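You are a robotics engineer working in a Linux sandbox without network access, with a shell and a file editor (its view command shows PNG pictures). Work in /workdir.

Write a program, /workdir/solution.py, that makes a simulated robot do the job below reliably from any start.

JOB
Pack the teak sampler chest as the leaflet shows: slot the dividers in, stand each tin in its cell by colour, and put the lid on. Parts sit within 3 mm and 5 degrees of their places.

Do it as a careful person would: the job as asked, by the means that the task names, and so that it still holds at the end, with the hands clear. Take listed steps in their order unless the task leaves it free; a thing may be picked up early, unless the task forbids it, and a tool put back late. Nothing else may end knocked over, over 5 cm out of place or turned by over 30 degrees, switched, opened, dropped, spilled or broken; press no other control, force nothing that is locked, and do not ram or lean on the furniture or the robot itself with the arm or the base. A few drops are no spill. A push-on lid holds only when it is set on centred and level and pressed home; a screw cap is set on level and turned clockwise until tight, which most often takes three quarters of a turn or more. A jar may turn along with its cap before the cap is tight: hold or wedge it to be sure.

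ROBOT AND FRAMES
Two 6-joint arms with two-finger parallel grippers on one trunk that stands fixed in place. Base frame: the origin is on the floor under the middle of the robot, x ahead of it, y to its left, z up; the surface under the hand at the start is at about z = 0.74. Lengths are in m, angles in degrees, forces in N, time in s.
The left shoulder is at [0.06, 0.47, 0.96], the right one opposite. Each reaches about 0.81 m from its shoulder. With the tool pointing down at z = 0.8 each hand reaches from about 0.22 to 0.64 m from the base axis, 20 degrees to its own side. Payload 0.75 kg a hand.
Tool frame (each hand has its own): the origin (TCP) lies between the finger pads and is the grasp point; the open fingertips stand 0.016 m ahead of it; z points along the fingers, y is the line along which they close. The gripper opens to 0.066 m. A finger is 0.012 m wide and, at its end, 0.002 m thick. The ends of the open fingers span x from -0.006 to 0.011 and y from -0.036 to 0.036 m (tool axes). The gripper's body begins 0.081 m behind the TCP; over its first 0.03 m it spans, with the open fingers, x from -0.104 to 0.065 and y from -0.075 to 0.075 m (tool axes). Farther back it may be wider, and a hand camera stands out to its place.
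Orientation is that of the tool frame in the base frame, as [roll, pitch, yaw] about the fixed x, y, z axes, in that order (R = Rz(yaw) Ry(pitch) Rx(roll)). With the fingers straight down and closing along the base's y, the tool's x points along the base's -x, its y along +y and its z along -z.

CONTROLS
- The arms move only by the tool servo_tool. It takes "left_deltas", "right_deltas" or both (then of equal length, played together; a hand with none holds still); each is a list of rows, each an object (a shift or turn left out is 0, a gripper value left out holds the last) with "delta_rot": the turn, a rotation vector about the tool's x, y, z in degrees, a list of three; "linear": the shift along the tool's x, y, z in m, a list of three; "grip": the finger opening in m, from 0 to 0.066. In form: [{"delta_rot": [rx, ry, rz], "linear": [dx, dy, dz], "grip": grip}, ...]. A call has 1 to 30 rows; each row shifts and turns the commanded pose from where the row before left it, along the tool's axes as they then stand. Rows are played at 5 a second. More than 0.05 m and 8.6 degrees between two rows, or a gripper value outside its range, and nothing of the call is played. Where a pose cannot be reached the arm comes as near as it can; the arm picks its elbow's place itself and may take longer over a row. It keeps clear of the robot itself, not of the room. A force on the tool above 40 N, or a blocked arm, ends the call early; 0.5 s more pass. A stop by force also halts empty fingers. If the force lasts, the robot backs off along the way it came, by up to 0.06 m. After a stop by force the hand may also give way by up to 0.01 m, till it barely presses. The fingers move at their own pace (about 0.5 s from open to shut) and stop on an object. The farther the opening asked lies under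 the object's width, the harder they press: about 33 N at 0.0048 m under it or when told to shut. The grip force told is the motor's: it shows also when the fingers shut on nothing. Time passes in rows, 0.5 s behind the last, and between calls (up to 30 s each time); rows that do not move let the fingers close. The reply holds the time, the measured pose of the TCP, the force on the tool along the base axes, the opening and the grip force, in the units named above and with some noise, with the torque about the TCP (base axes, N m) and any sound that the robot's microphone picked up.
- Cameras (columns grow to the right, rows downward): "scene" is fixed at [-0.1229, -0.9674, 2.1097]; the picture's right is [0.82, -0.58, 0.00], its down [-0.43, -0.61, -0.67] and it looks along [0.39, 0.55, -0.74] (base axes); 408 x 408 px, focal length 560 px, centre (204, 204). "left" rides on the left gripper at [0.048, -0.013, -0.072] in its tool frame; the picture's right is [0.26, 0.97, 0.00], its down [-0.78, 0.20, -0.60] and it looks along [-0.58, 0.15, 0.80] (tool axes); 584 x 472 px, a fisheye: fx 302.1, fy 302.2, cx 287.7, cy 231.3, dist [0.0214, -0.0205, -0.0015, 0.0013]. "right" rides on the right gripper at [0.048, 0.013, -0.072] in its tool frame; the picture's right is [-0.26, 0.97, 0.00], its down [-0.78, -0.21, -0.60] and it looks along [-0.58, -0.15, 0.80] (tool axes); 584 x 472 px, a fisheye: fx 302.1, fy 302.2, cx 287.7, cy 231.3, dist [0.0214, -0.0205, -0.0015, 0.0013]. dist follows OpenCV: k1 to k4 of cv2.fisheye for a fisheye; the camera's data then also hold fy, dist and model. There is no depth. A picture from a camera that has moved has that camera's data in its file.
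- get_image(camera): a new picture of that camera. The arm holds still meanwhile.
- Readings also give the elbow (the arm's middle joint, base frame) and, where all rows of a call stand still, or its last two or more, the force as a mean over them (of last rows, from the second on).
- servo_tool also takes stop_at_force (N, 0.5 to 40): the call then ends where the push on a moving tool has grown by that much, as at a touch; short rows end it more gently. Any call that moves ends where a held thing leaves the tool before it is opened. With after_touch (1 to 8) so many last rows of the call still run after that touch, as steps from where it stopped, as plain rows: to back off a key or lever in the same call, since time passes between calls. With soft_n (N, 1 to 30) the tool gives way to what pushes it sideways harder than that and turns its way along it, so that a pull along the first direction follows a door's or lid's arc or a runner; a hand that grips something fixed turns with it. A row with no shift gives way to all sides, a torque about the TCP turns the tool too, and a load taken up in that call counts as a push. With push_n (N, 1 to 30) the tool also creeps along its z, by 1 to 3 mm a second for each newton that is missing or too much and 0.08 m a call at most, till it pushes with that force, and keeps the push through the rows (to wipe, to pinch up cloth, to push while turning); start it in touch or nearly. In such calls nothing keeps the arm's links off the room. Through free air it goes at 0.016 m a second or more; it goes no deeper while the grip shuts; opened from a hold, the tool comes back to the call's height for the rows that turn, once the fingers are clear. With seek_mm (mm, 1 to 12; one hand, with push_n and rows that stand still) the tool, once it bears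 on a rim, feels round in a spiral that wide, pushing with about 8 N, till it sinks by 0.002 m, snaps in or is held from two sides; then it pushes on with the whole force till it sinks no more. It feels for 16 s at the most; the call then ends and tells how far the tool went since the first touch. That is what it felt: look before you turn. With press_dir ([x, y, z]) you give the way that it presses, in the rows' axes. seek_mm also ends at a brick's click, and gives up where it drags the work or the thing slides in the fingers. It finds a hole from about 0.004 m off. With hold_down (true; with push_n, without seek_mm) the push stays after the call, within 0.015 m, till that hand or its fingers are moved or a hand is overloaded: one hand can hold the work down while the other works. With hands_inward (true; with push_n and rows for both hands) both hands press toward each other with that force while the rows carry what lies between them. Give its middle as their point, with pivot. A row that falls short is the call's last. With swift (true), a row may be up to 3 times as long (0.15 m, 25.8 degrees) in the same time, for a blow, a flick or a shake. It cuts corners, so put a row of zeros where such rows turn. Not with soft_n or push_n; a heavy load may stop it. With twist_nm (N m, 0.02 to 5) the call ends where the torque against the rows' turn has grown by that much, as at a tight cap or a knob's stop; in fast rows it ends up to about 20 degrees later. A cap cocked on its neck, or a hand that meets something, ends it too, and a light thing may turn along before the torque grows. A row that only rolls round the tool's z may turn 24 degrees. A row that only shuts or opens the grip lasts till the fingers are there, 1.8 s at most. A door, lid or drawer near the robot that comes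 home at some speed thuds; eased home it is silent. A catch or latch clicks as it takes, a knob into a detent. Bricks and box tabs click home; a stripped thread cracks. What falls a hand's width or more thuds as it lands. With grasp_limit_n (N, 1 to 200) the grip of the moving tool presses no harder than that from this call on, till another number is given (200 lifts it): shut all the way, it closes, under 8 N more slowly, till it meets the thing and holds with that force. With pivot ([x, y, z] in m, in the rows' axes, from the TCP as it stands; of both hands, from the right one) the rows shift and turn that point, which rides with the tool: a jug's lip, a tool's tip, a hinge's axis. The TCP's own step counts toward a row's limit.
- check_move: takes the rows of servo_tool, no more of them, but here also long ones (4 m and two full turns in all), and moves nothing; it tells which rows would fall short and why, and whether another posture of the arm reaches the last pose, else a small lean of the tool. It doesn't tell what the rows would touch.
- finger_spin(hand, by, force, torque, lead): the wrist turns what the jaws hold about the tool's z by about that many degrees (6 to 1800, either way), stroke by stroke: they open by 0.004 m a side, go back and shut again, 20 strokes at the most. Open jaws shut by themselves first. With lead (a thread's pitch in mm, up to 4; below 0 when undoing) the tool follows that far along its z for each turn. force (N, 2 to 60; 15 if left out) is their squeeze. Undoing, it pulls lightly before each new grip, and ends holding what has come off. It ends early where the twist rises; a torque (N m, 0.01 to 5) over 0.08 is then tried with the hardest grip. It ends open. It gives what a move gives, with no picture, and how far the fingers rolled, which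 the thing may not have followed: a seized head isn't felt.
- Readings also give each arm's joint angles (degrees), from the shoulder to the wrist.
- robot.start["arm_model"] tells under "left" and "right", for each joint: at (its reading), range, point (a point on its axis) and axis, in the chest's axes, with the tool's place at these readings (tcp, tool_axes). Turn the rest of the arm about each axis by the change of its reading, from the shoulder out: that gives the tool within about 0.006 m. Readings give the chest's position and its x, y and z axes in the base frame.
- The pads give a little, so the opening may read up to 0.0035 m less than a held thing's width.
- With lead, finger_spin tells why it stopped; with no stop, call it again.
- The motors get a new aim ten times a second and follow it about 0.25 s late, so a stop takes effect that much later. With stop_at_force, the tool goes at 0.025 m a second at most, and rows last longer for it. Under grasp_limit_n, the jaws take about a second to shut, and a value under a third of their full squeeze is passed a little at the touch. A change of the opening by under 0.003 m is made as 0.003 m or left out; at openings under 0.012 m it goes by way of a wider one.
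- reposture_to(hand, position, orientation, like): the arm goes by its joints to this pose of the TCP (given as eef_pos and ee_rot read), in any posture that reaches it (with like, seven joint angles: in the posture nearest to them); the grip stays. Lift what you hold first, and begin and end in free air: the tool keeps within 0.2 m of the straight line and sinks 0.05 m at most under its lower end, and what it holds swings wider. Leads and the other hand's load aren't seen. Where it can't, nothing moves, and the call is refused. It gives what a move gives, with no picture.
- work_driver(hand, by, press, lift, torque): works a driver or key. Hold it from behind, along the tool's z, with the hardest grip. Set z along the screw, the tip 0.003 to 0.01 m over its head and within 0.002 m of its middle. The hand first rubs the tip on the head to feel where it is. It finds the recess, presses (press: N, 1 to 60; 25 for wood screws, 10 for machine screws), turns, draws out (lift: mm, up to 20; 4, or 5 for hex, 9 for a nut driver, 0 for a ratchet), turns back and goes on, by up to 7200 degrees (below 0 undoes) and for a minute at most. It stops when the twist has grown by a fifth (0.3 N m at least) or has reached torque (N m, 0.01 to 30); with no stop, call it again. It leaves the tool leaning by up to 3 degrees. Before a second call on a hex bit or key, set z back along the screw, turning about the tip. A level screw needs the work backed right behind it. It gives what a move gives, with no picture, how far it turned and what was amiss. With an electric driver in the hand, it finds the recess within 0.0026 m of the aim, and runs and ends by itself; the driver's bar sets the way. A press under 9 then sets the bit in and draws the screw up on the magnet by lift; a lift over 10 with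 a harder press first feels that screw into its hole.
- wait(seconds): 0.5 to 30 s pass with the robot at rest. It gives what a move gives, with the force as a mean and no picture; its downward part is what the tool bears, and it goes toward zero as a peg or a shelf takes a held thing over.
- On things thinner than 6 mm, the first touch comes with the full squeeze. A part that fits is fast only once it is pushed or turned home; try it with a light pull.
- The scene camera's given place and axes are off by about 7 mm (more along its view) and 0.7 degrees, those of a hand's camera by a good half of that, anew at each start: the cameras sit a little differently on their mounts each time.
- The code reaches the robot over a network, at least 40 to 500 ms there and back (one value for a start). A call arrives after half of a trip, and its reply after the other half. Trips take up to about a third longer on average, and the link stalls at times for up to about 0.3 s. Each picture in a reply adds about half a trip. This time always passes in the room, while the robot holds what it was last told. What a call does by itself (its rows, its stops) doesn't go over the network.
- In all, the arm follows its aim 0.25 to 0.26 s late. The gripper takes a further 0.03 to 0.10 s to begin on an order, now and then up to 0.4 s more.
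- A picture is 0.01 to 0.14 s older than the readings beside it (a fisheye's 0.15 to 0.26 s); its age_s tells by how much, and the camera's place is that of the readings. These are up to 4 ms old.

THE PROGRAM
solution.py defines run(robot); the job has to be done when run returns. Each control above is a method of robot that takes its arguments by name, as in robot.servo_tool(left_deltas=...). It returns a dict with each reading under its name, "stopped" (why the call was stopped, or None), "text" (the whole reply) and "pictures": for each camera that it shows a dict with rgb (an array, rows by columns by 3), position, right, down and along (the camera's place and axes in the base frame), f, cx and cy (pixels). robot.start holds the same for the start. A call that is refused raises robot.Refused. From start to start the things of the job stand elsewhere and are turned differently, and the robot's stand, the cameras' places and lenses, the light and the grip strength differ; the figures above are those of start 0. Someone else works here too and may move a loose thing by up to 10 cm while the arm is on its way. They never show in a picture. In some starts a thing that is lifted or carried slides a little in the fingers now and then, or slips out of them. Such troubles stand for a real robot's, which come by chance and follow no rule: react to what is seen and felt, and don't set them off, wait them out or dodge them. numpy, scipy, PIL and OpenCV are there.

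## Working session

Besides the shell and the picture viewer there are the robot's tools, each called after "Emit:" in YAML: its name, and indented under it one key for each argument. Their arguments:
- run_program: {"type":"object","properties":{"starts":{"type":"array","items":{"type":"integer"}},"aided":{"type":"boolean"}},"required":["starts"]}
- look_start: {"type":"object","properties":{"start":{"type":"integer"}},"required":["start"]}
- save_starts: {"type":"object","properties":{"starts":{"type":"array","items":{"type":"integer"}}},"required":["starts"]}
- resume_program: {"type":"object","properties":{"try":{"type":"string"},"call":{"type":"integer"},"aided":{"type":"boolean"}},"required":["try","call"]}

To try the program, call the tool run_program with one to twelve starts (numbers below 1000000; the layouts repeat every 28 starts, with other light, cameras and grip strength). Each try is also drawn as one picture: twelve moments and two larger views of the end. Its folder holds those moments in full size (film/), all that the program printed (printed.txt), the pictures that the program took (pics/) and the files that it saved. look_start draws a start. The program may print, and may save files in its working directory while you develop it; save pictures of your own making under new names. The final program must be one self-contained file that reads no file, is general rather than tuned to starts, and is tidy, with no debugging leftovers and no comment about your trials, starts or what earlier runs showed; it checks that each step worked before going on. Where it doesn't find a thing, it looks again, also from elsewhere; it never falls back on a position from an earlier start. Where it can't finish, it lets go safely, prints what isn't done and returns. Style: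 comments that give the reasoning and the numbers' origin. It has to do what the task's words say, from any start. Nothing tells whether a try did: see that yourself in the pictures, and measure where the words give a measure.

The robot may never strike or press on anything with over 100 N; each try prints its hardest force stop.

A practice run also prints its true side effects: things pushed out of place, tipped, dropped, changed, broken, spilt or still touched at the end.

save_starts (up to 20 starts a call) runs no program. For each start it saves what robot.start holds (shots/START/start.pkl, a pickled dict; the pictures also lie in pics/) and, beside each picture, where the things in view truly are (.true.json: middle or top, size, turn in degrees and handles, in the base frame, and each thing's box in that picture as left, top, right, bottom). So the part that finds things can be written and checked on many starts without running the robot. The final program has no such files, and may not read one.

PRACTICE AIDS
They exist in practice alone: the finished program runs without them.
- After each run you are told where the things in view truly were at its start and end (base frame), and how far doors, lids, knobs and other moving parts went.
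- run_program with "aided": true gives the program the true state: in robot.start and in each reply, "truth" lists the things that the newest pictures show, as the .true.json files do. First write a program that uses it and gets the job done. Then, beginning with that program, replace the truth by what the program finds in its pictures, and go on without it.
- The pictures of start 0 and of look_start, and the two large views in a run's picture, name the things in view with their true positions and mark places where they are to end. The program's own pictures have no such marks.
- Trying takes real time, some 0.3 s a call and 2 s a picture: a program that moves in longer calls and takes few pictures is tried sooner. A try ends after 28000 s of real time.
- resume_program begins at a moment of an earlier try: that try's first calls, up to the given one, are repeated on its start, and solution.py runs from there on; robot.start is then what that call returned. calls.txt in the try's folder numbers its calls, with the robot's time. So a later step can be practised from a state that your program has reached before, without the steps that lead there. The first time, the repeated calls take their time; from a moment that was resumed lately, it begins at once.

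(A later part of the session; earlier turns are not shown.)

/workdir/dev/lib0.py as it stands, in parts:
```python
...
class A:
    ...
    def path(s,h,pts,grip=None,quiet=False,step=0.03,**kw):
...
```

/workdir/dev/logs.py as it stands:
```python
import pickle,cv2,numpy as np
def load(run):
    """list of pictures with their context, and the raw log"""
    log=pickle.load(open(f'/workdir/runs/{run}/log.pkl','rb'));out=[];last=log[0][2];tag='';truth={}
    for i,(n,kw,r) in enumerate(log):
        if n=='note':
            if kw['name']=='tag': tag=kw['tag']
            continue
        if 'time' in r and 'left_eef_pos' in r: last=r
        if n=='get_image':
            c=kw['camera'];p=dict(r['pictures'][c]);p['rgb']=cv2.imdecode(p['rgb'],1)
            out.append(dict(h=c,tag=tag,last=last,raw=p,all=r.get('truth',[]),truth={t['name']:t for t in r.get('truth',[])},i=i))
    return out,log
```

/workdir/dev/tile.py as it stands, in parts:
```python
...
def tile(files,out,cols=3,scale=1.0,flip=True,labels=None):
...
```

View /workdir/out/t.png

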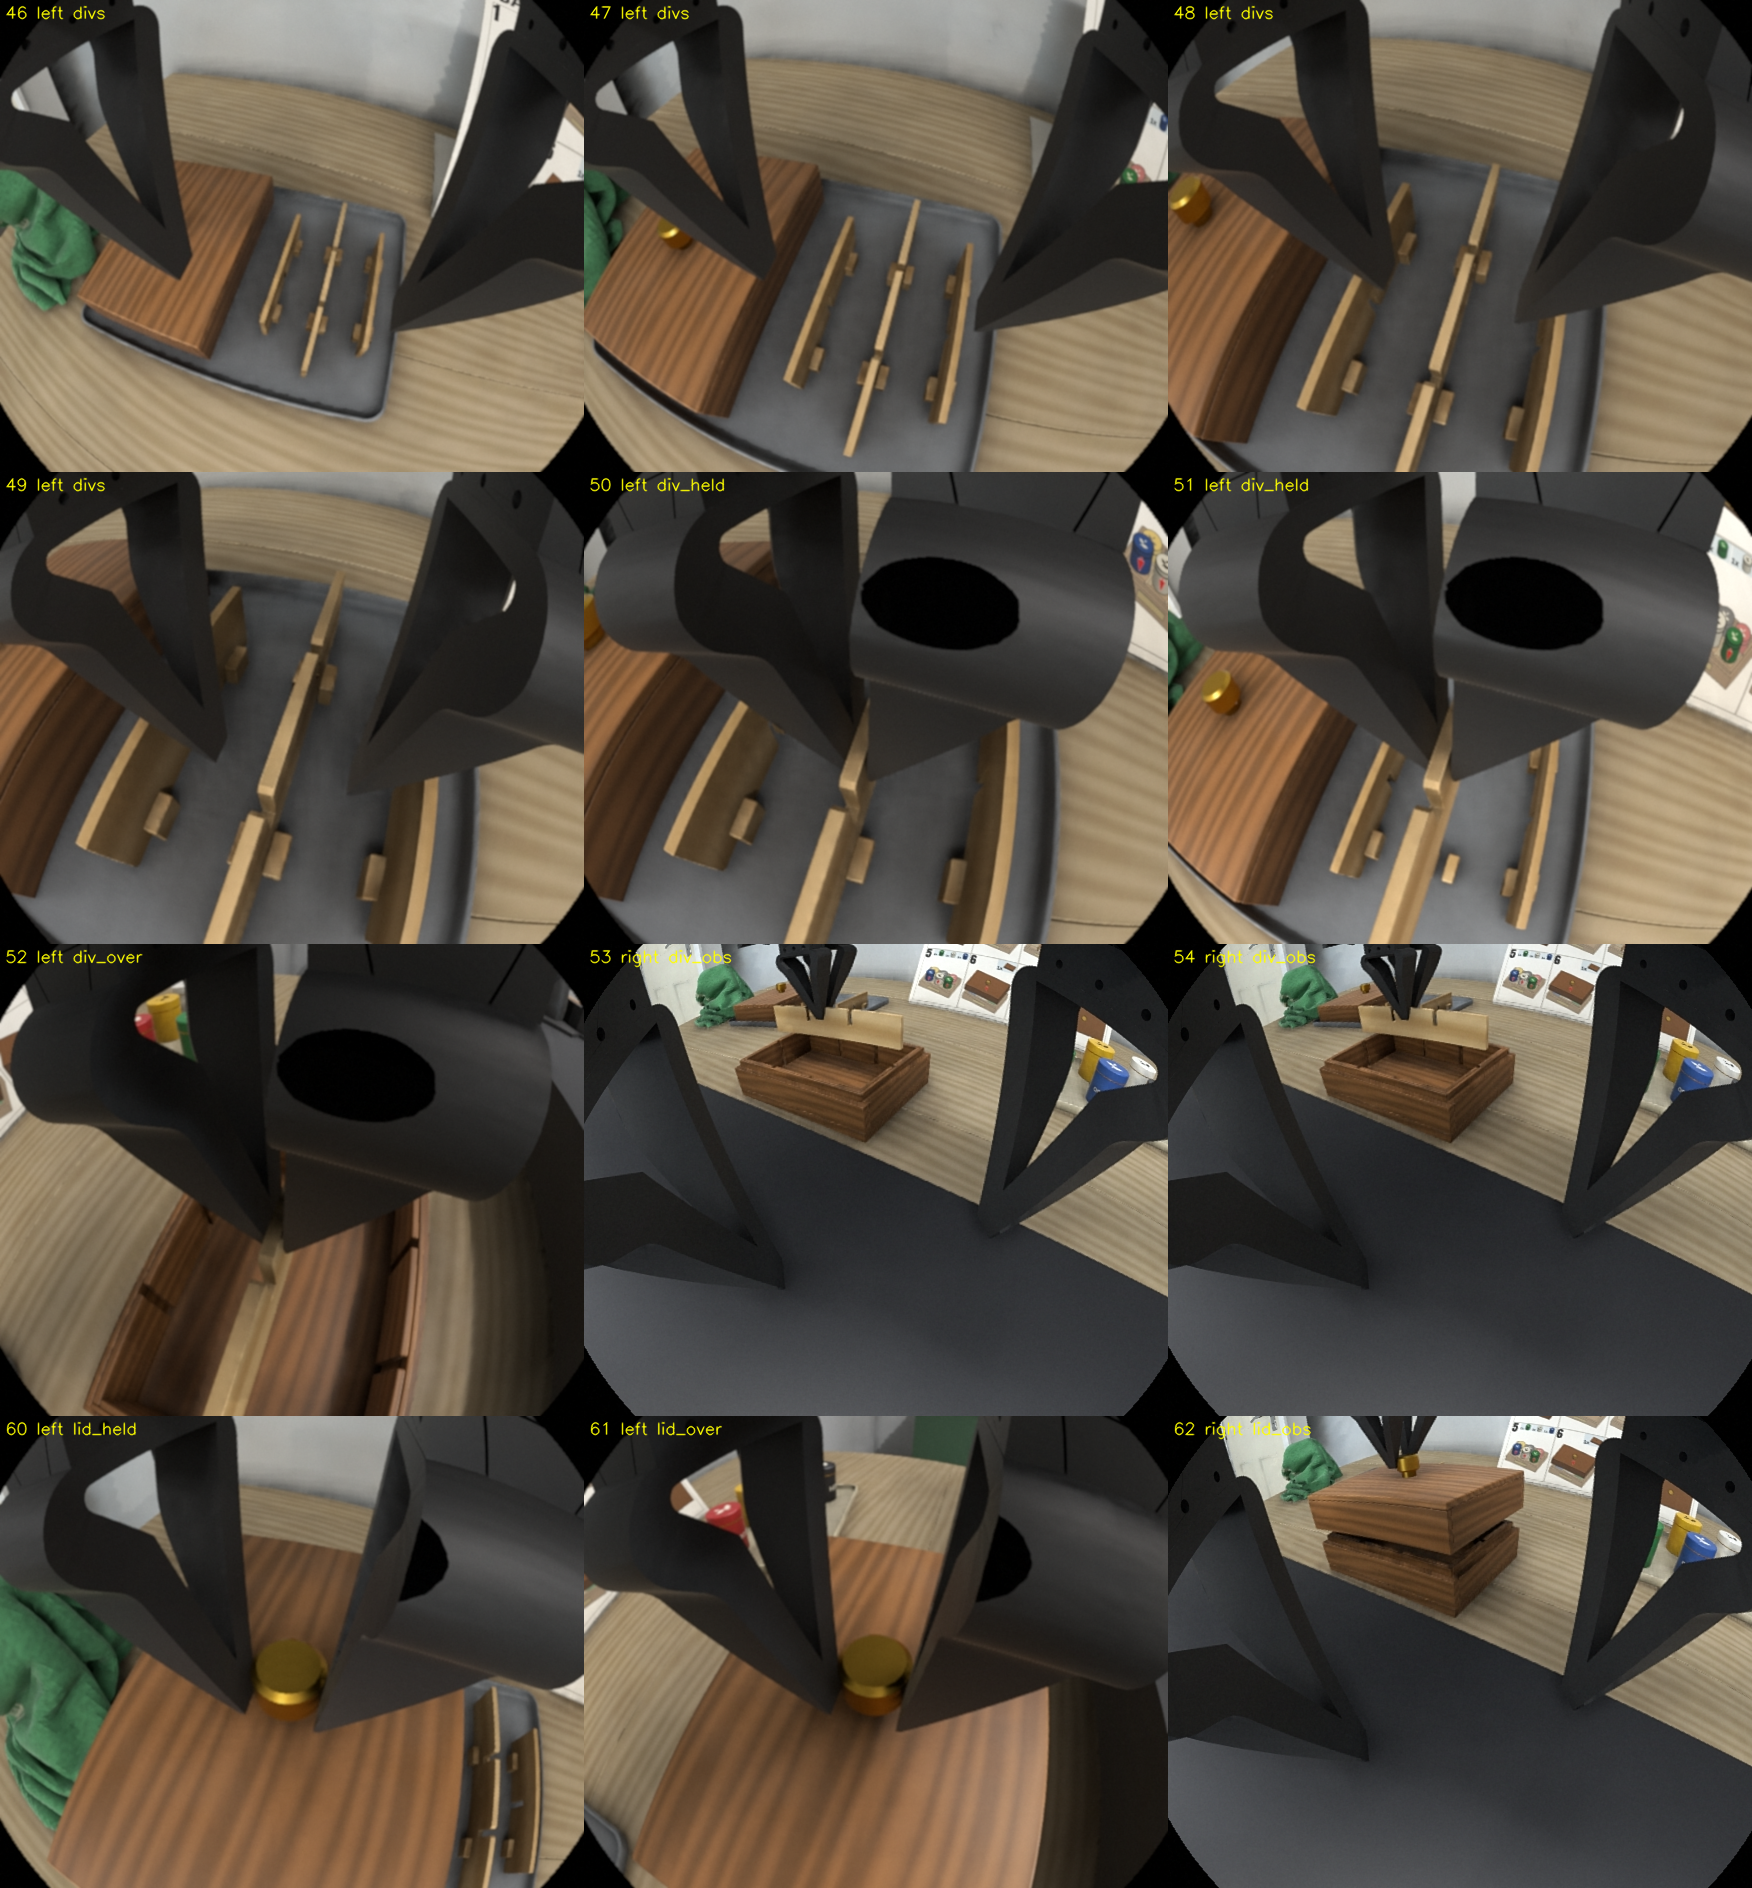

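```bash
cd /workdir; cat > dev/col.py <<'E'
import sys;sys.path.insert(0,'/workdir/dev')
from logs import *;from tile import tile
def feat(rgb):
    f=cv2.GaussianBlur(rgb.astype('f4'),(0,0),1.0)+3
    return np.log(f[...,0]/f[...,1]),np.log(f[...,1]/f[...,2]),np.log(f.mean(2))
ims=[];lab=[]
for s in (0,2,6,9,13,20):
    P,_=load(f'007_start{s}')
    for h in ('left','right','scene'):
        acc=np.zeros((200,280,3));cnt=np.zeros((200,280));modes=[]
        for p in P:
            if p['h']!=h or p['tag']=='fingers' : continue
            rgb=p['raw']['rgb'];a,b,l=feat(rgb);m=(l>np.log(45))
            x=((a[m]+.3)*200).astype(int).clip(0,279);y=((b[m]+.2)*200).astype(int).clip(0,199)
            np.add.at(cnt,(y,x),1);np.add.at(acc,(y,x),rgb[m])
            m=(l>np.log(90))&(a+b>.15)&(a<.3)
            H,e1,e2=np.histogram2d(a[m],b[m],bins=40,range=[[-.1,.3],[.05,.45]]);H=cv2.GaussianBlur(H,(0,0),1);i,j=np.unravel_index(H.argmax(),H.shape)
            mm=m&(abs(a-e1[i])<.02)&(abs(b-e2[j])<.02);modes.append((e1[i],e2[j],np.exp(np.median(l[mm]))))
        modes=np.array(modes);print(s,h,np.percentile(modes,[5,50,95],axis=0).T.round(2).tolist())
        if h!='scene':
            im=(acc/(cnt[...,None]+1e-9));im=im/(im.max(2,keepdims=True)+1e-9)*255*(np.log1p(cnt)/np.log1p(cnt.max()))[...,None]**1.5
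            im=im.astype('u1')[...,::-1].copy();im[40]=80;im[:,60]=80;im[140]=50;im[:,160]=50;ims.append(im);lab.append(f'{s} {h}')
tile(ims,'/workdir/out/t.png',4,1.4,flip=False,labels=lab)
E
python3 dev/col.py
```

```text
0 left [[0.11, 0.11, 0.11], [0.2, 0.21, 0.21], [125.11, 137.18, 156.28]]
0 right [[0.12, 0.13, 0.13], [0.17, 0.18, 0.19], [119.61, 136.73, 147.98]]
0 scene [[0.03, 0.03, 0.03], [0.15, 0.15, 0.15], [119.45, 119.67, 120.15]]
2 left [[0.15, 0.16, 0.16], [0.2, 0.22, 0.23], [135.7, 156.69, 165.37]]
2 right [[0.06, 0.06, 0.07], [0.15, 0.15, 0.16], [151.25, 168.13, 178.46]]
2 scene [[0.09, 0.09, 0.09], [0.17, 0.17, 0.17], [124.68, 126.39, 127.77]]
6 left [[0.09, 0.1, 0.1], [0.16, 0.18, 0.19], [139.96, 155.23, 173.15]]
6 right [[0.12, 0.13, 0.13], [0.19, 0.2, 0.21], [137.37, 150.25, 162.32]]
6 scene [[0.12, 0.12, 0.12], [0.21, 0.21, 0.21], [116.95, 117.8, 118.44]]
9 left [[0.11, 0.12, 0.12], [0.23, 0.23, 0.24], [117.38, 130.82, 145.12]]
9 right [[0.08, 0.09, 0.1], [0.19, 0.2, 0.21], [116.02, 137.54, 150.09]]
9 scene [[0.1, 0.1, 0.1], [0.22, 0.22, 0.22], [101.28, 101.59, 102.37]]
13 left [[0.15, 0.15, 0.17], [0.22, 0.22, 0.23], [110.16, 146.8, 163.76]]
13 right [[0.15, 0.16, 0.16], [0.21, 0.22, 0.22], [117.8, 129.61, 137.61]]
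13 scene [[0.15, 0.15, 0.15], [0.22, 0.22, 0.22], [93.02, 93.16, 93.28]]
20 left [[0.1, 0.11, 0.12], [0.22, 0.23, 0.23], [120.29, 143.49, 154.28]]
20 right [[0.08, 0.08, 0.08], [0.22, 0.22, 0.22], [134.06, 146.31, 159.36]]
20 scene [[0.12, 0.12, 0.12], [0.25, 0.25, 0.25], [103.06, 105.36, 105.38]]
```

View /workdir/out/t.png

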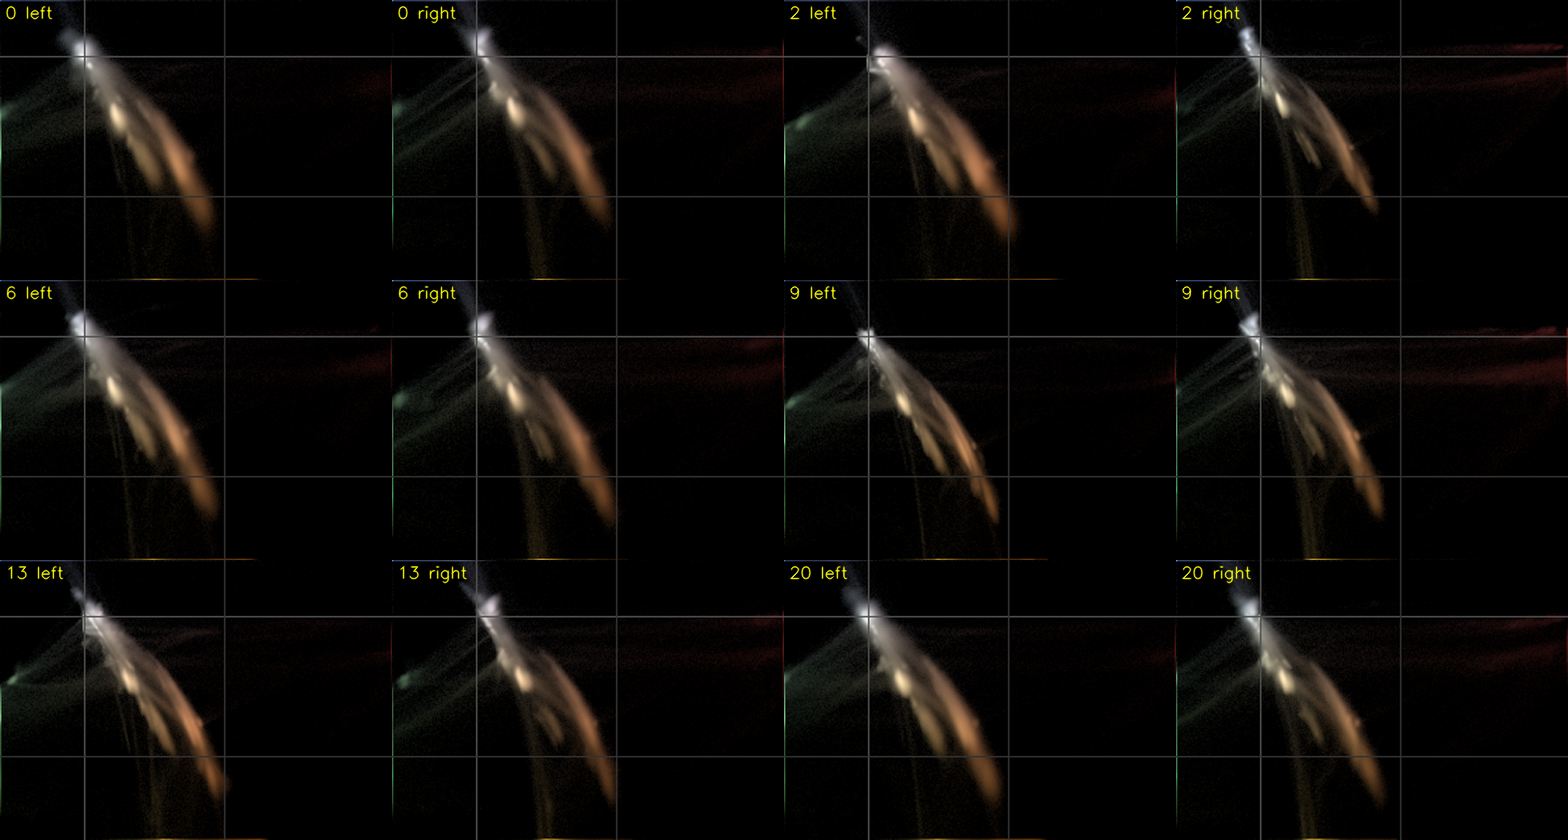

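```bash
cd /workdir; ls -la . dev dev/out | head -80; cat dev/geo.py dev/kin.py
```

```text
.:
total 44
drwxr-xr-x  8 agent agent 4096 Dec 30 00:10 .
drwxr-xr-x 22 root  root  4096 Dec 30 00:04 ..
drwxr-xr-x  2 agent agent 4096 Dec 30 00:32 dev
drwxr-xr-x  2 agent agent 4096 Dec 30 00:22 out
drwxr-xr-x  2 agent agent 4096 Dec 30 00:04 pics
drwxr-xr-x 11 agent agent 4096 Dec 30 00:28 runs
drwxr-xr-x 50 agent agent 4096 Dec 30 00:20 shots
-rw-r--r--  1 agent agent 9878 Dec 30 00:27 solution.py
drwxr-xr-x  3 agent agent 4096 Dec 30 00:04 start0

dev:
total 76
drwxr-xr-x 2 agent agent 4096 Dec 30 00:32 .
drwxr-xr-x 8 agent agent 4096 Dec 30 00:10 ..
-rw-r--r-- 1 agent agent 2906 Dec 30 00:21 cal1.py
-rw-r--r-- 1 agent agent 3545 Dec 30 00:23 cal2.py
-rw-r--r-- 1 agent agent 1467 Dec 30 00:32 col.py
-rw-r--r-- 1 agent agent 6135 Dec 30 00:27 collect.py
-rw-r--r-- 1 agent agent  523 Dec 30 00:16 crop.py
-rw-r--r-- 1 agent agent 2619 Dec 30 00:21 geo.py
-rw-r--r-- 1 agent agent 1431 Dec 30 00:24 kin.py
-rw-r--r-- 1 agent agent  815 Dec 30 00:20 leaf.py
-rw-r--r-- 1 agent agent 1986 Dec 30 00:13 lib0.py
-rw-r--r-- 1 agent agent  656 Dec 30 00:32 logs.py
-rw-r--r-- 1 agent agent 1539 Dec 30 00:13 ortho.py
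-rw-r--r-- 1 agent agent  901 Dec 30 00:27 rec.py
-rw-r--r-- 1 agent agent  968 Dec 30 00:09 sheet.py
-rw-r--r-- 1 agent agent  972 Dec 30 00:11 tile.py
-rw-r--r-- 1 agent agent  385 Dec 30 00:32 v1.py
-rw-r--r-- 1 agent agent  446 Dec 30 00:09 zoom.py
import numpy as np, cv2, pickle
from scipy.spatial.transform import Rotation as Rot
from scipy.optimize import least_squares
from scipy import ndimage as ndi
def T_of(p=(0,0,0),R=np.eye(3)):
    T=np.eye(4);T[:3,:3]=R;T[:3,3]=p;return T
def Rz(d): return Rot.from_euler('z',d,degrees=True).as_matrix()
def inv(T): return T_of(-T[:3,:3].T@T[:3,3],T[:3,:3].T)
def app(T,P): return np.asarray(P)@T[:3,:3].T+T[:3,3]
def exp6(v): return T_of(v[:3],Rot.from_rotvec(v[3:]).as_matrix())
def log6(T): return np.r_[T[:3,3],Rot.from_matrix(T[:3,:3]).as_rotvec()]
def show(T): 
    v=log6(T);return f"{(v[:3]*1000).round(1)} {np.degrees(v[3:]).round(2)}"
class Cam:
    def __init__(s,p):
        s.rgb=p['rgb'];s.f=np.array([p['f'],p.get('fy',p['f'])]);s.c=np.array([p['cx'],p['cy']]);s.k=p.get('dist')
        U,_,V=np.linalg.svd(np.stack([p['right'],p['down'],p['along']],1))
        s.T=T_of(p['position'],U@V)
    def proj(s,P):
        P=np.asarray(P)
        if s.k is None: return s.c+s.f*P[...,:2]/P[...,2:]
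        r=np.hypot(P[...,0],P[...,1])+1e-12;t=np.arctan2(r,P[...,2]);t2=t*t;k=s.k
        d=t*(1+t2*(k[0]+t2*(k[1]+t2*(k[2]+t2*k[3]))))
        return s.c+s.f*P[...,:2]*(d/r)[...,None]
    def ray(s,uv):
        q=(np.asarray(uv,float)-s.c)/s.f
        if s.k is None:
            v=np.concatenate([q,np.ones(q.shape[:-1]+(1,))],-1);return v/np.linalg.norm(v,axis=-1,keepdims=True)
        d=np.linalg.norm(q,axis=-1)+1e-12;t=d.copy();k=s.k
        for _ in range(8):
            t2=t*t;t=d/(1+t2*(k[0]+t2*(k[1]+t2*(k[2]+t2*k[3]))))
        return np.concatenate([q*(np.sin(t)/d)[...,None],np.cos(t)[...,None]],-1)
def hidden(o,P,boxes,eps=2e-4):
    D=P-o;out=np.zeros(len(P),bool)
    D=np.where(np.abs(D)<1e-9,1e-9,D)
    for lo,hi in boxes:
        a=(np.array(lo)+eps-o)/D;b=(np.array(hi)-eps-o)/D
        t0=np.minimum(a,b).max(1);t1=np.maximum(a,b).min(1)
        out|=(t0<t1)&(t0<1)&(t1>0)
    return out
def tool(r,h): return T_of(r[h+'_eef_pos'],Rot.from_euler('xyz',r[h+'_ee_rot'],degrees=True).as_matrix())
def pics(run):
    out=[]
    for e in pickle.load(open(f'/workdir/runs/{run}/log.pkl','rb')):
        if e[0]=='pic':
            out.append(dict(h=e[1],last=e[2],cam=Cam(e[3]['pictures'][e[1]]),truth={t['name']:t for t in e[3].get('truth',[])},all=e[3].get('truth',[]),raw=e[3]['pictures'][e[1]]))
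    return out
def ortho(cam,Tco,origin,ex,ey,nx,ny,res):
    X,Y=np.meshgrid(np.arange(nx)*res,np.arange(ny)*res)
    P=np.array(origin)+X[...,None]*np.array(ex)+Y[...,None]*np.array(ey)
    uv=cam.proj(app(Tco,P)).astype('f4')
    return cv2.remap(cam.rgb,uv[...,0],uv[...,1],cv2.INTER_CUBIC)
import sys;sys.path.insert(0,'/workdir/dev')
from geo import *
SH={'left':np.array([.06,.47,.96]),'right':np.array([.06,-.47,.96])}
def ry(a): c,s=np.cos(a),np.sin(a);return np.array([[c,0,s],[0,1,0],[-s,0,c]])
def rz(a): c,s=np.cos(a),np.sin(a);return np.array([[c,-s,0],[s,c,0],[0,0,1]])
L1=np.hypot(.3,.06);A1=np.arctan2(.06,.3);L2=.3;L3=.1997
def fk(h,q):
    R=rz(q[0])@ry(q[1]);p=SH[h]+R@[.06,0,.3];R=R@ry(q[2]);p=p+R[:,2]*L2
    R=R@rz(q[3])@ry(q[4])@rz(q[5]);return T_of(p+R[:,2]*L3,R)
def ik(h,T):
    w=T[:3,3]-L3*T[:3,2]-SH[h];az=np.arctan2(w[1],w[0]);r=np.hypot(w[0],w[1]);d=np.linalg.norm(w)
    b=np.arccos(np.clip((d*d-L1*L1-L2*L2)/(2*L1*L2),-1,1))
    q1=np.arctan2(r,w[2])-np.arctan2(L2*np.sin(b),L1+L2*np.cos(b))-A1;q2=b+A1
    M=(rz(az)@ry(q1+q2)).T@T[:3,:3]
    return np.array([az,q1,q2,np.arctan2(M[1,2],M[0,2]),np.arccos(M[2,2]),np.arctan2(M[2,1],-M[2,0])])
if __name__=='__main__':
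    np.set_printoptions(suppress=True,linewidth=200)
    prev=None
    for e in pickle.load(open('/workdir/runs/005_start1/log.pkl','rb')):
        if e[0]=='move':
            h=e[1];r=e[3];q=np.degrees(ik(h,tool(r,h)));c=np.degrees(ik(h,T_of(*e[2])))
            if prev is None or 1: print(h[0],(q-np.delete(r[h+'_joint angles'],2)).round(2) if prev is None or h=='left' or r['time']<5 else '','dq',(q-(prev if prev is not None else q)).round(2),'lag',(c-q).round(2))
            prev=q
            if r['time']>76: breakls: cannot access 'dev/out': No such file or directory
```

```bash
cd /workdir; cat dev/collect.py dev/rec.py dev/logs.py dev/v1.py dev/tile.py
```

```text
def down(yaw,pitch=0): return rz(np.radians(yaw))@ry(np.radians(-pitch))@np.diag([-1.,1,-1])
class Arm:
    def __init__(s,robot,h):
        s.robot=robot;s.h=h;s.read(robot.start);s.cmd=s.T.copy()
        s.lo=np.radians([-.18,-1.4,-.6,-.1,-.7,-.35]);s.hi=np.radians([.18,.35,.95,.1,.3,.3])
    def read(s,r): s.r=r;s.T=tool(r,s.h);s.q=ik(s.h,s.T)
    def go(s,p,R,grip=None,step=.035,rest=1,**kw):
        q=ik(s.h,T_of(p,R));d=q-s.q
        qc=q+np.where(d>0,s.hi,s.lo)*(abs(d)>1e-3)+(s.hi+s.lo)/2*(abs(d)<=1e-3)
        goal=fk(s.h,qc);q0=ik(s.h,s.cmd);p0=s.cmd[:3,3].copy()
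        n=int(max(1,np.ceil(np.linalg.norm(goal[:3,3]-p0)/step),np.ceil(np.linalg.norm(log6(inv(s.cmd)@goal)[3:])/.12),np.ceil(abs((qc-q0)[5]-(qc-q0)[0])/.12)))
        rows=[]
        for i in range(1,n+1):
            T=T_of(p0+(goal[:3,3]-p0)*i/n,fk(s.h,q0+(qc-q0)*i/n)[:3,:3]);v=log6(inv(s.cmd)@T);s.cmd=T
            rows.append({'linear':v[:3].tolist(),'delta_rot':np.degrees(v[3:]).tolist(),**({} if grip is None else {'grip':grip})})
        rows+=[{'linear':[0,0,0]}]*rest
        qb=s.q
        for k in range(0,len(rows),30): s.read(s.robot.servo_tool(**{s.h+'_deltas':rows[k:k+30]},**kw))
        NOTE('move',h=s.h,q0=qb,q=s.q,goal=q,qc=qc)
        odd=[k+': '+str(s.r[k]) for k in s.r if k.startswith(s.h+' hand') or 'sound' in k]
        print(s.h[0],np.round(p,3),'err',((s.T[:3,3]-p)*1000).round(1),np.degrees(s.q-q).round(2),s.r['stopped'] or '',s.r[s.h+'_grip_width'],odd or '')
        if odd or s.r['stopped']: s.cmd=s.T.copy()
def reach(h,T):
    q=np.degrees(ik(h,T));return q[2]>21 and q[1]<68 and 15<q[4]<120 and abs(q[5])<170 and abs(q[3])<100
def run(robot):
    np.set_printoptions(suppress=True,linewidth=200)
    L,R=Arm(robot,'left'),Arm(robot,'right');TR={}
    def pic(c,tag):
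        NOTE('tag',tag=tag);r=robot.get_image(camera=c)
        for t in r['truth']: TR[t['name']]=t
        return r
    L.go([.30,.25,.98],down(0));R.go([.30,-.25,.98],down(0));pic('scene','scene');pic('left','far');pic('right','far')
    for a,y in ((L,.28),(R,-.28)):
        a.go([.28,y,.82],down(-90*np.sign(y)*0+(-60 if y>0 else 60)))
        for w in (.066,.05,.035,.02,.004,.066):
            a.go(a.T[:3,3],a.T[:3,:3],grip=w,rest=3);pic(a.h,'fingers')
        a.go([.30,y,.95],down(0))
    c=TR['teak chest'];C=T_of([*c['centre'][:2],.74],Rz(c['yaw']));best=None
    for a in (L,R):
        for k,(off,wy) in enumerate((([0,.058],0),([0,-.058],0),([.085,0],90),([-.085,0],90))):
            for flip in (0,180):
                for t in range(-40,41,5):
                    G=T_of([*off,.040],down(wy+flip,t))
                    for goal in (90,-90):
                        turn=(goal-c['yaw']+180)%360-180
                        if abs(turn)>95: continue
                        D=T_of([.33,0,.74],Rz(goal))
                        if all(reach(a.h,T_of([0,0,z])@X@G) for X in (C,D) for z in (0,.03)) and reach(a.h,C@G@T_of([0,0,-.07])) and abs(ik(a.h,C@G)[5]-ik(a.h,D@G)[5])<2.5:
                            cost=abs(t)+8*(k>1)+(20 if t<0 else 0)+abs(np.degrees(ik(a.h,C@G)[5]))/20
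                            if best is None or cost<best[0]: best=(cost,a,G,D)
    _,a,G,D=best;print('grasp',best[0],a.h,show(G))
    def to(a,T,**kw): a.go(T[:3,3],T[:3,:3],**kw)
    to(a,T_of([-.05,0,.05])@C@G@T_of([0,0,-.07]));pic(a.h,'chest_far')
    to(a,C@G@T_of([0,0,-.07]));pic(a.h,'chest_far');to(a,C@G,grip=.045);to(a,C@G,grip=0.,rest=4);pic(a.h,'chest_held')
    up=T_of([0,0,.03]);to(a,up@C@G,step=.015);pic(a.h,'chest_held');print(TR['teak chest'])
    to(a,T_of([.36-C[0,3],0,.03])@C@G,step=.02);to(a,up@D@G,step=.02);pic(a.h,'chest_held');print(TR['teak chest'])
    to(a,D@G,step=.01);to(a,D@G,grip=.04,rest=3);to(a,T_of([0,0,.08])@D@G);a.go([.3,.25 if a is L else -.25,.92],down(0),grip=.066)
    pic('scene','scene');print(TR['teak chest']);c=np.array([*TR['teak chest']['centre'][:2],0])
    for a,sg in ((L,1),(R,-1)):
        for dx,dy,z,yaw,t in ((-.1,.1,.92,-45,0),(0,.02,.92,-45,0),(0,0,.86,0,0),(0,0,.83,-45,0),(0,0,.83,-90,0),(0,.01,.84,45,0),(0,.01,.84,90,0),(-.03,.03,.86,-45,20),(-.17,.17,.83,-45,0),(0,.22,.85,-90,0)):
            a.go(c+[dx,sg*dy,z],down(sg*yaw,t));pic(a.h,'chest')
        a.go([.3,sg*.28,.92],down(0))
    for n,z in (('tin tray',.93),('tin tray',.87),('oolong tin',.85),('smoked tin',.84),('jasmine tin',.84)):
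        R.go([*(np.array(TR[n]['centre'][:2])-[.02*(n=='tin tray'),0]),z],down(15,8));pic('right','tins')
    R.go([.2,-.25,.9],down(45))
    d=TR['long divider'];p=np.array([*d['centre'][:2],0]);t=0
    while not reach('left',T_of(p+[0,0,.84],down(d['yaw'],t))): t+=3
    L.go(p+[-.08,0,.92],down(d['yaw'],t));pic('left','divs');L.go(p+[-.02,0,.86],down(d['yaw'],t));pic('left','divs')
    L.go(p+[0,0,.81],down(d['yaw'],t),grip=.04);pic('left','divs');L.go(p+[0,0,.776],down(d['yaw'],t));pic('left','divs')
    L.go(p+[0,0,.776],down(d['yaw'],t),grip=0.,rest=4);pic('left','div_held');L.go(p+[0,0,.84],down(d['yaw'],t));pic('left','div_held')
    cy=TR['teak chest']['yaw']%180-180
    L.go(c+[0,0,.85],down(cy,t));L.go(c+[0,0,.83],down(cy,t));pic('left','div_over')
    for r in (.26,.23):
        R.go(c+[-r*.707,-r*.707,.83],down(45));pic('right','div_obs')
    pic('scene','scene')
    L.go(c+[0,0,.86],down(cy,t));L.go(p+[0,0,.84],down(d['yaw'],t));L.go(p+[0,0,.785],down(d['yaw'],t),step=.01);L.go(p+[0,0,.785],down(d['yaw'],t),grip=.03,rest=3);L.go(p+[0,0,.87],down(d['yaw'],t))
    d=TR['teak lid'];p=np.array([*d['centre'][:2],0])
    L.go(p+[-.06,0,.93],down(d['yaw']),grip=.066);pic('left','lid');L.go(p+[0,0,.87],down(d['yaw']));pic('left','lid');L.go(p+[0,0,.83],down(d['yaw']));pic('left','lid')
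    L.go(p+[0,0,.808],down(d['yaw']));pic('left','lid');L.go(p+[0,0,.808],down(d['yaw']),grip=0.,rest=4);L.go(p+[0,0,.89],down(d['yaw']),step=.015);pic('left','lid_held');print(TR['teak lid'])
    L.go(c+[0,0,.89],down(cy),step=.02);L.go(c+[0,0,.865],down(cy),step=.01);pic('left','lid_over');pic('right','lid_obs');print(TR['teak lid'],TR['teak chest'])
    t0=L.r['time'];r=robot.reposture_to(hand='right',position=[.3,-.35,.9],orientation=[180,0,180]);print(t0,r['text'])


# ---- development recorder (not part of the final program) ----
import pickle as _pk, traceback as _tb
class _Rec:
    def __init__(s,robot):
        s._r=robot; s.start=robot.start; s.Refused=robot.Refused; s.log=[('start',{},s._strip(robot.start))]
    def _strip(s,r):
        r=dict(r)
        if 'pictures' in r: r['pictures']={c:{k:(v if k!='rgb' else cv2.imencode('.png',v)[1]) for k,v in p.items()} for c,p in r['pictures'].items()}
        return r
    def note(s,name,**kw): s.log.append(('note',dict(kw,name=name),None))
    def __getattr__(s,n):
        f=getattr(s._r,n)
        def g(**kw):
            r=f(**kw); s.log.append((n,kw,s._strip(r))); return r
        return g
_run=run
def run(robot):
    global NOTE
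    rec=_Rec(robot); NOTE=rec.note
    try: _run(rec)
    except Exception: _tb.print_exc(); print(_tb.format_exc())
    finally: _pk.dump(rec.log,open('log.pkl','wb'))
import pickle,cv2,numpy as np
def load(run):
    """list of pictures with their context, and the raw log"""
    log=pickle.load(open(f'/workdir/runs/{run}/log.pkl','rb'));out=[];last=log[0][2];tag='';truth={}
    for i,(n,kw,r) in enumerate(log):
        if n=='note':
            if kw['name']=='tag': tag=kw['tag']
            continue
        if 'time' in r and 'left_eef_pos' in r: last=r
        if n=='get_image':
            c=kw['camera'];p=dict(r['pictures'][c]);p['rgb']=cv2.imdecode(p['rgb'],1)
            out.append(dict(h=c,tag=tag,last=last,raw=p,all=r.get('truth',[]),truth={t['name']:t for t in r.get('truth',[])},i=i))
    return out,log
import sys;sys.path.insert(0,'/workdir/dev')
from logs import *;from tile import tile
P,_=load(sys.argv[1]);idx=eval(sys.argv[2])
if idx and isinstance(idx[0],str): idx=[i for i,p in enumerate(P) if p['tag'] in idx]
tile([P[i]['raw']['rgb'][...,::-1].copy() for i in idx],'/workdir/out/t.png',int(sys.argv[3]),float(sys.argv[4]),labels=[f"{i} {P[i]['h']} {P[i]['tag']}" for i in idx])
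import sys,cv2,numpy as np
def tile(files,out,cols=3,scale=1.0,flip=True,labels=None):
    ims=[]
    for i,f in enumerate(files):
        im=cv2.imread(f) if isinstance(f,str) else f
        if flip and im.shape[1]==584: im=im[::-1,::-1].copy()
        if scale!=1: im=cv2.resize(im,None,fx=scale,fy=scale,interpolation=cv2.INTER_CUBIC if scale>1 else cv2.INTER_AREA)
        im=np.ascontiguousarray(im)
        lab=labels[i] if labels else (f.split('/')[-1] if isinstance(f,str) else str(i))
        cv2.putText(im,lab,(5,18),0,0.55,(0,255,255),1,cv2.LINE_AA)
        ims.append(im)
    H=max(i.shape[0] for i in ims);W=max(i.shape[1] for i in ims)
    ims=[np.pad(i,((0,H-i.shape[0]),(0,W-i.shape[1]),(0,0))) for i in ims]
    while len(ims)%cols: ims.append(np.zeros_like(ims[0]))
    cv2.imwrite(out,np.vstack([np.hstack(ims[i:i+cols]) for i in range(0,len(ims),cols)]))
if __name__=='__main__':
    tile(sys.argv[4:],sys.argv[1],int(sys.argv[2]),float(sys.argv[3]))
```

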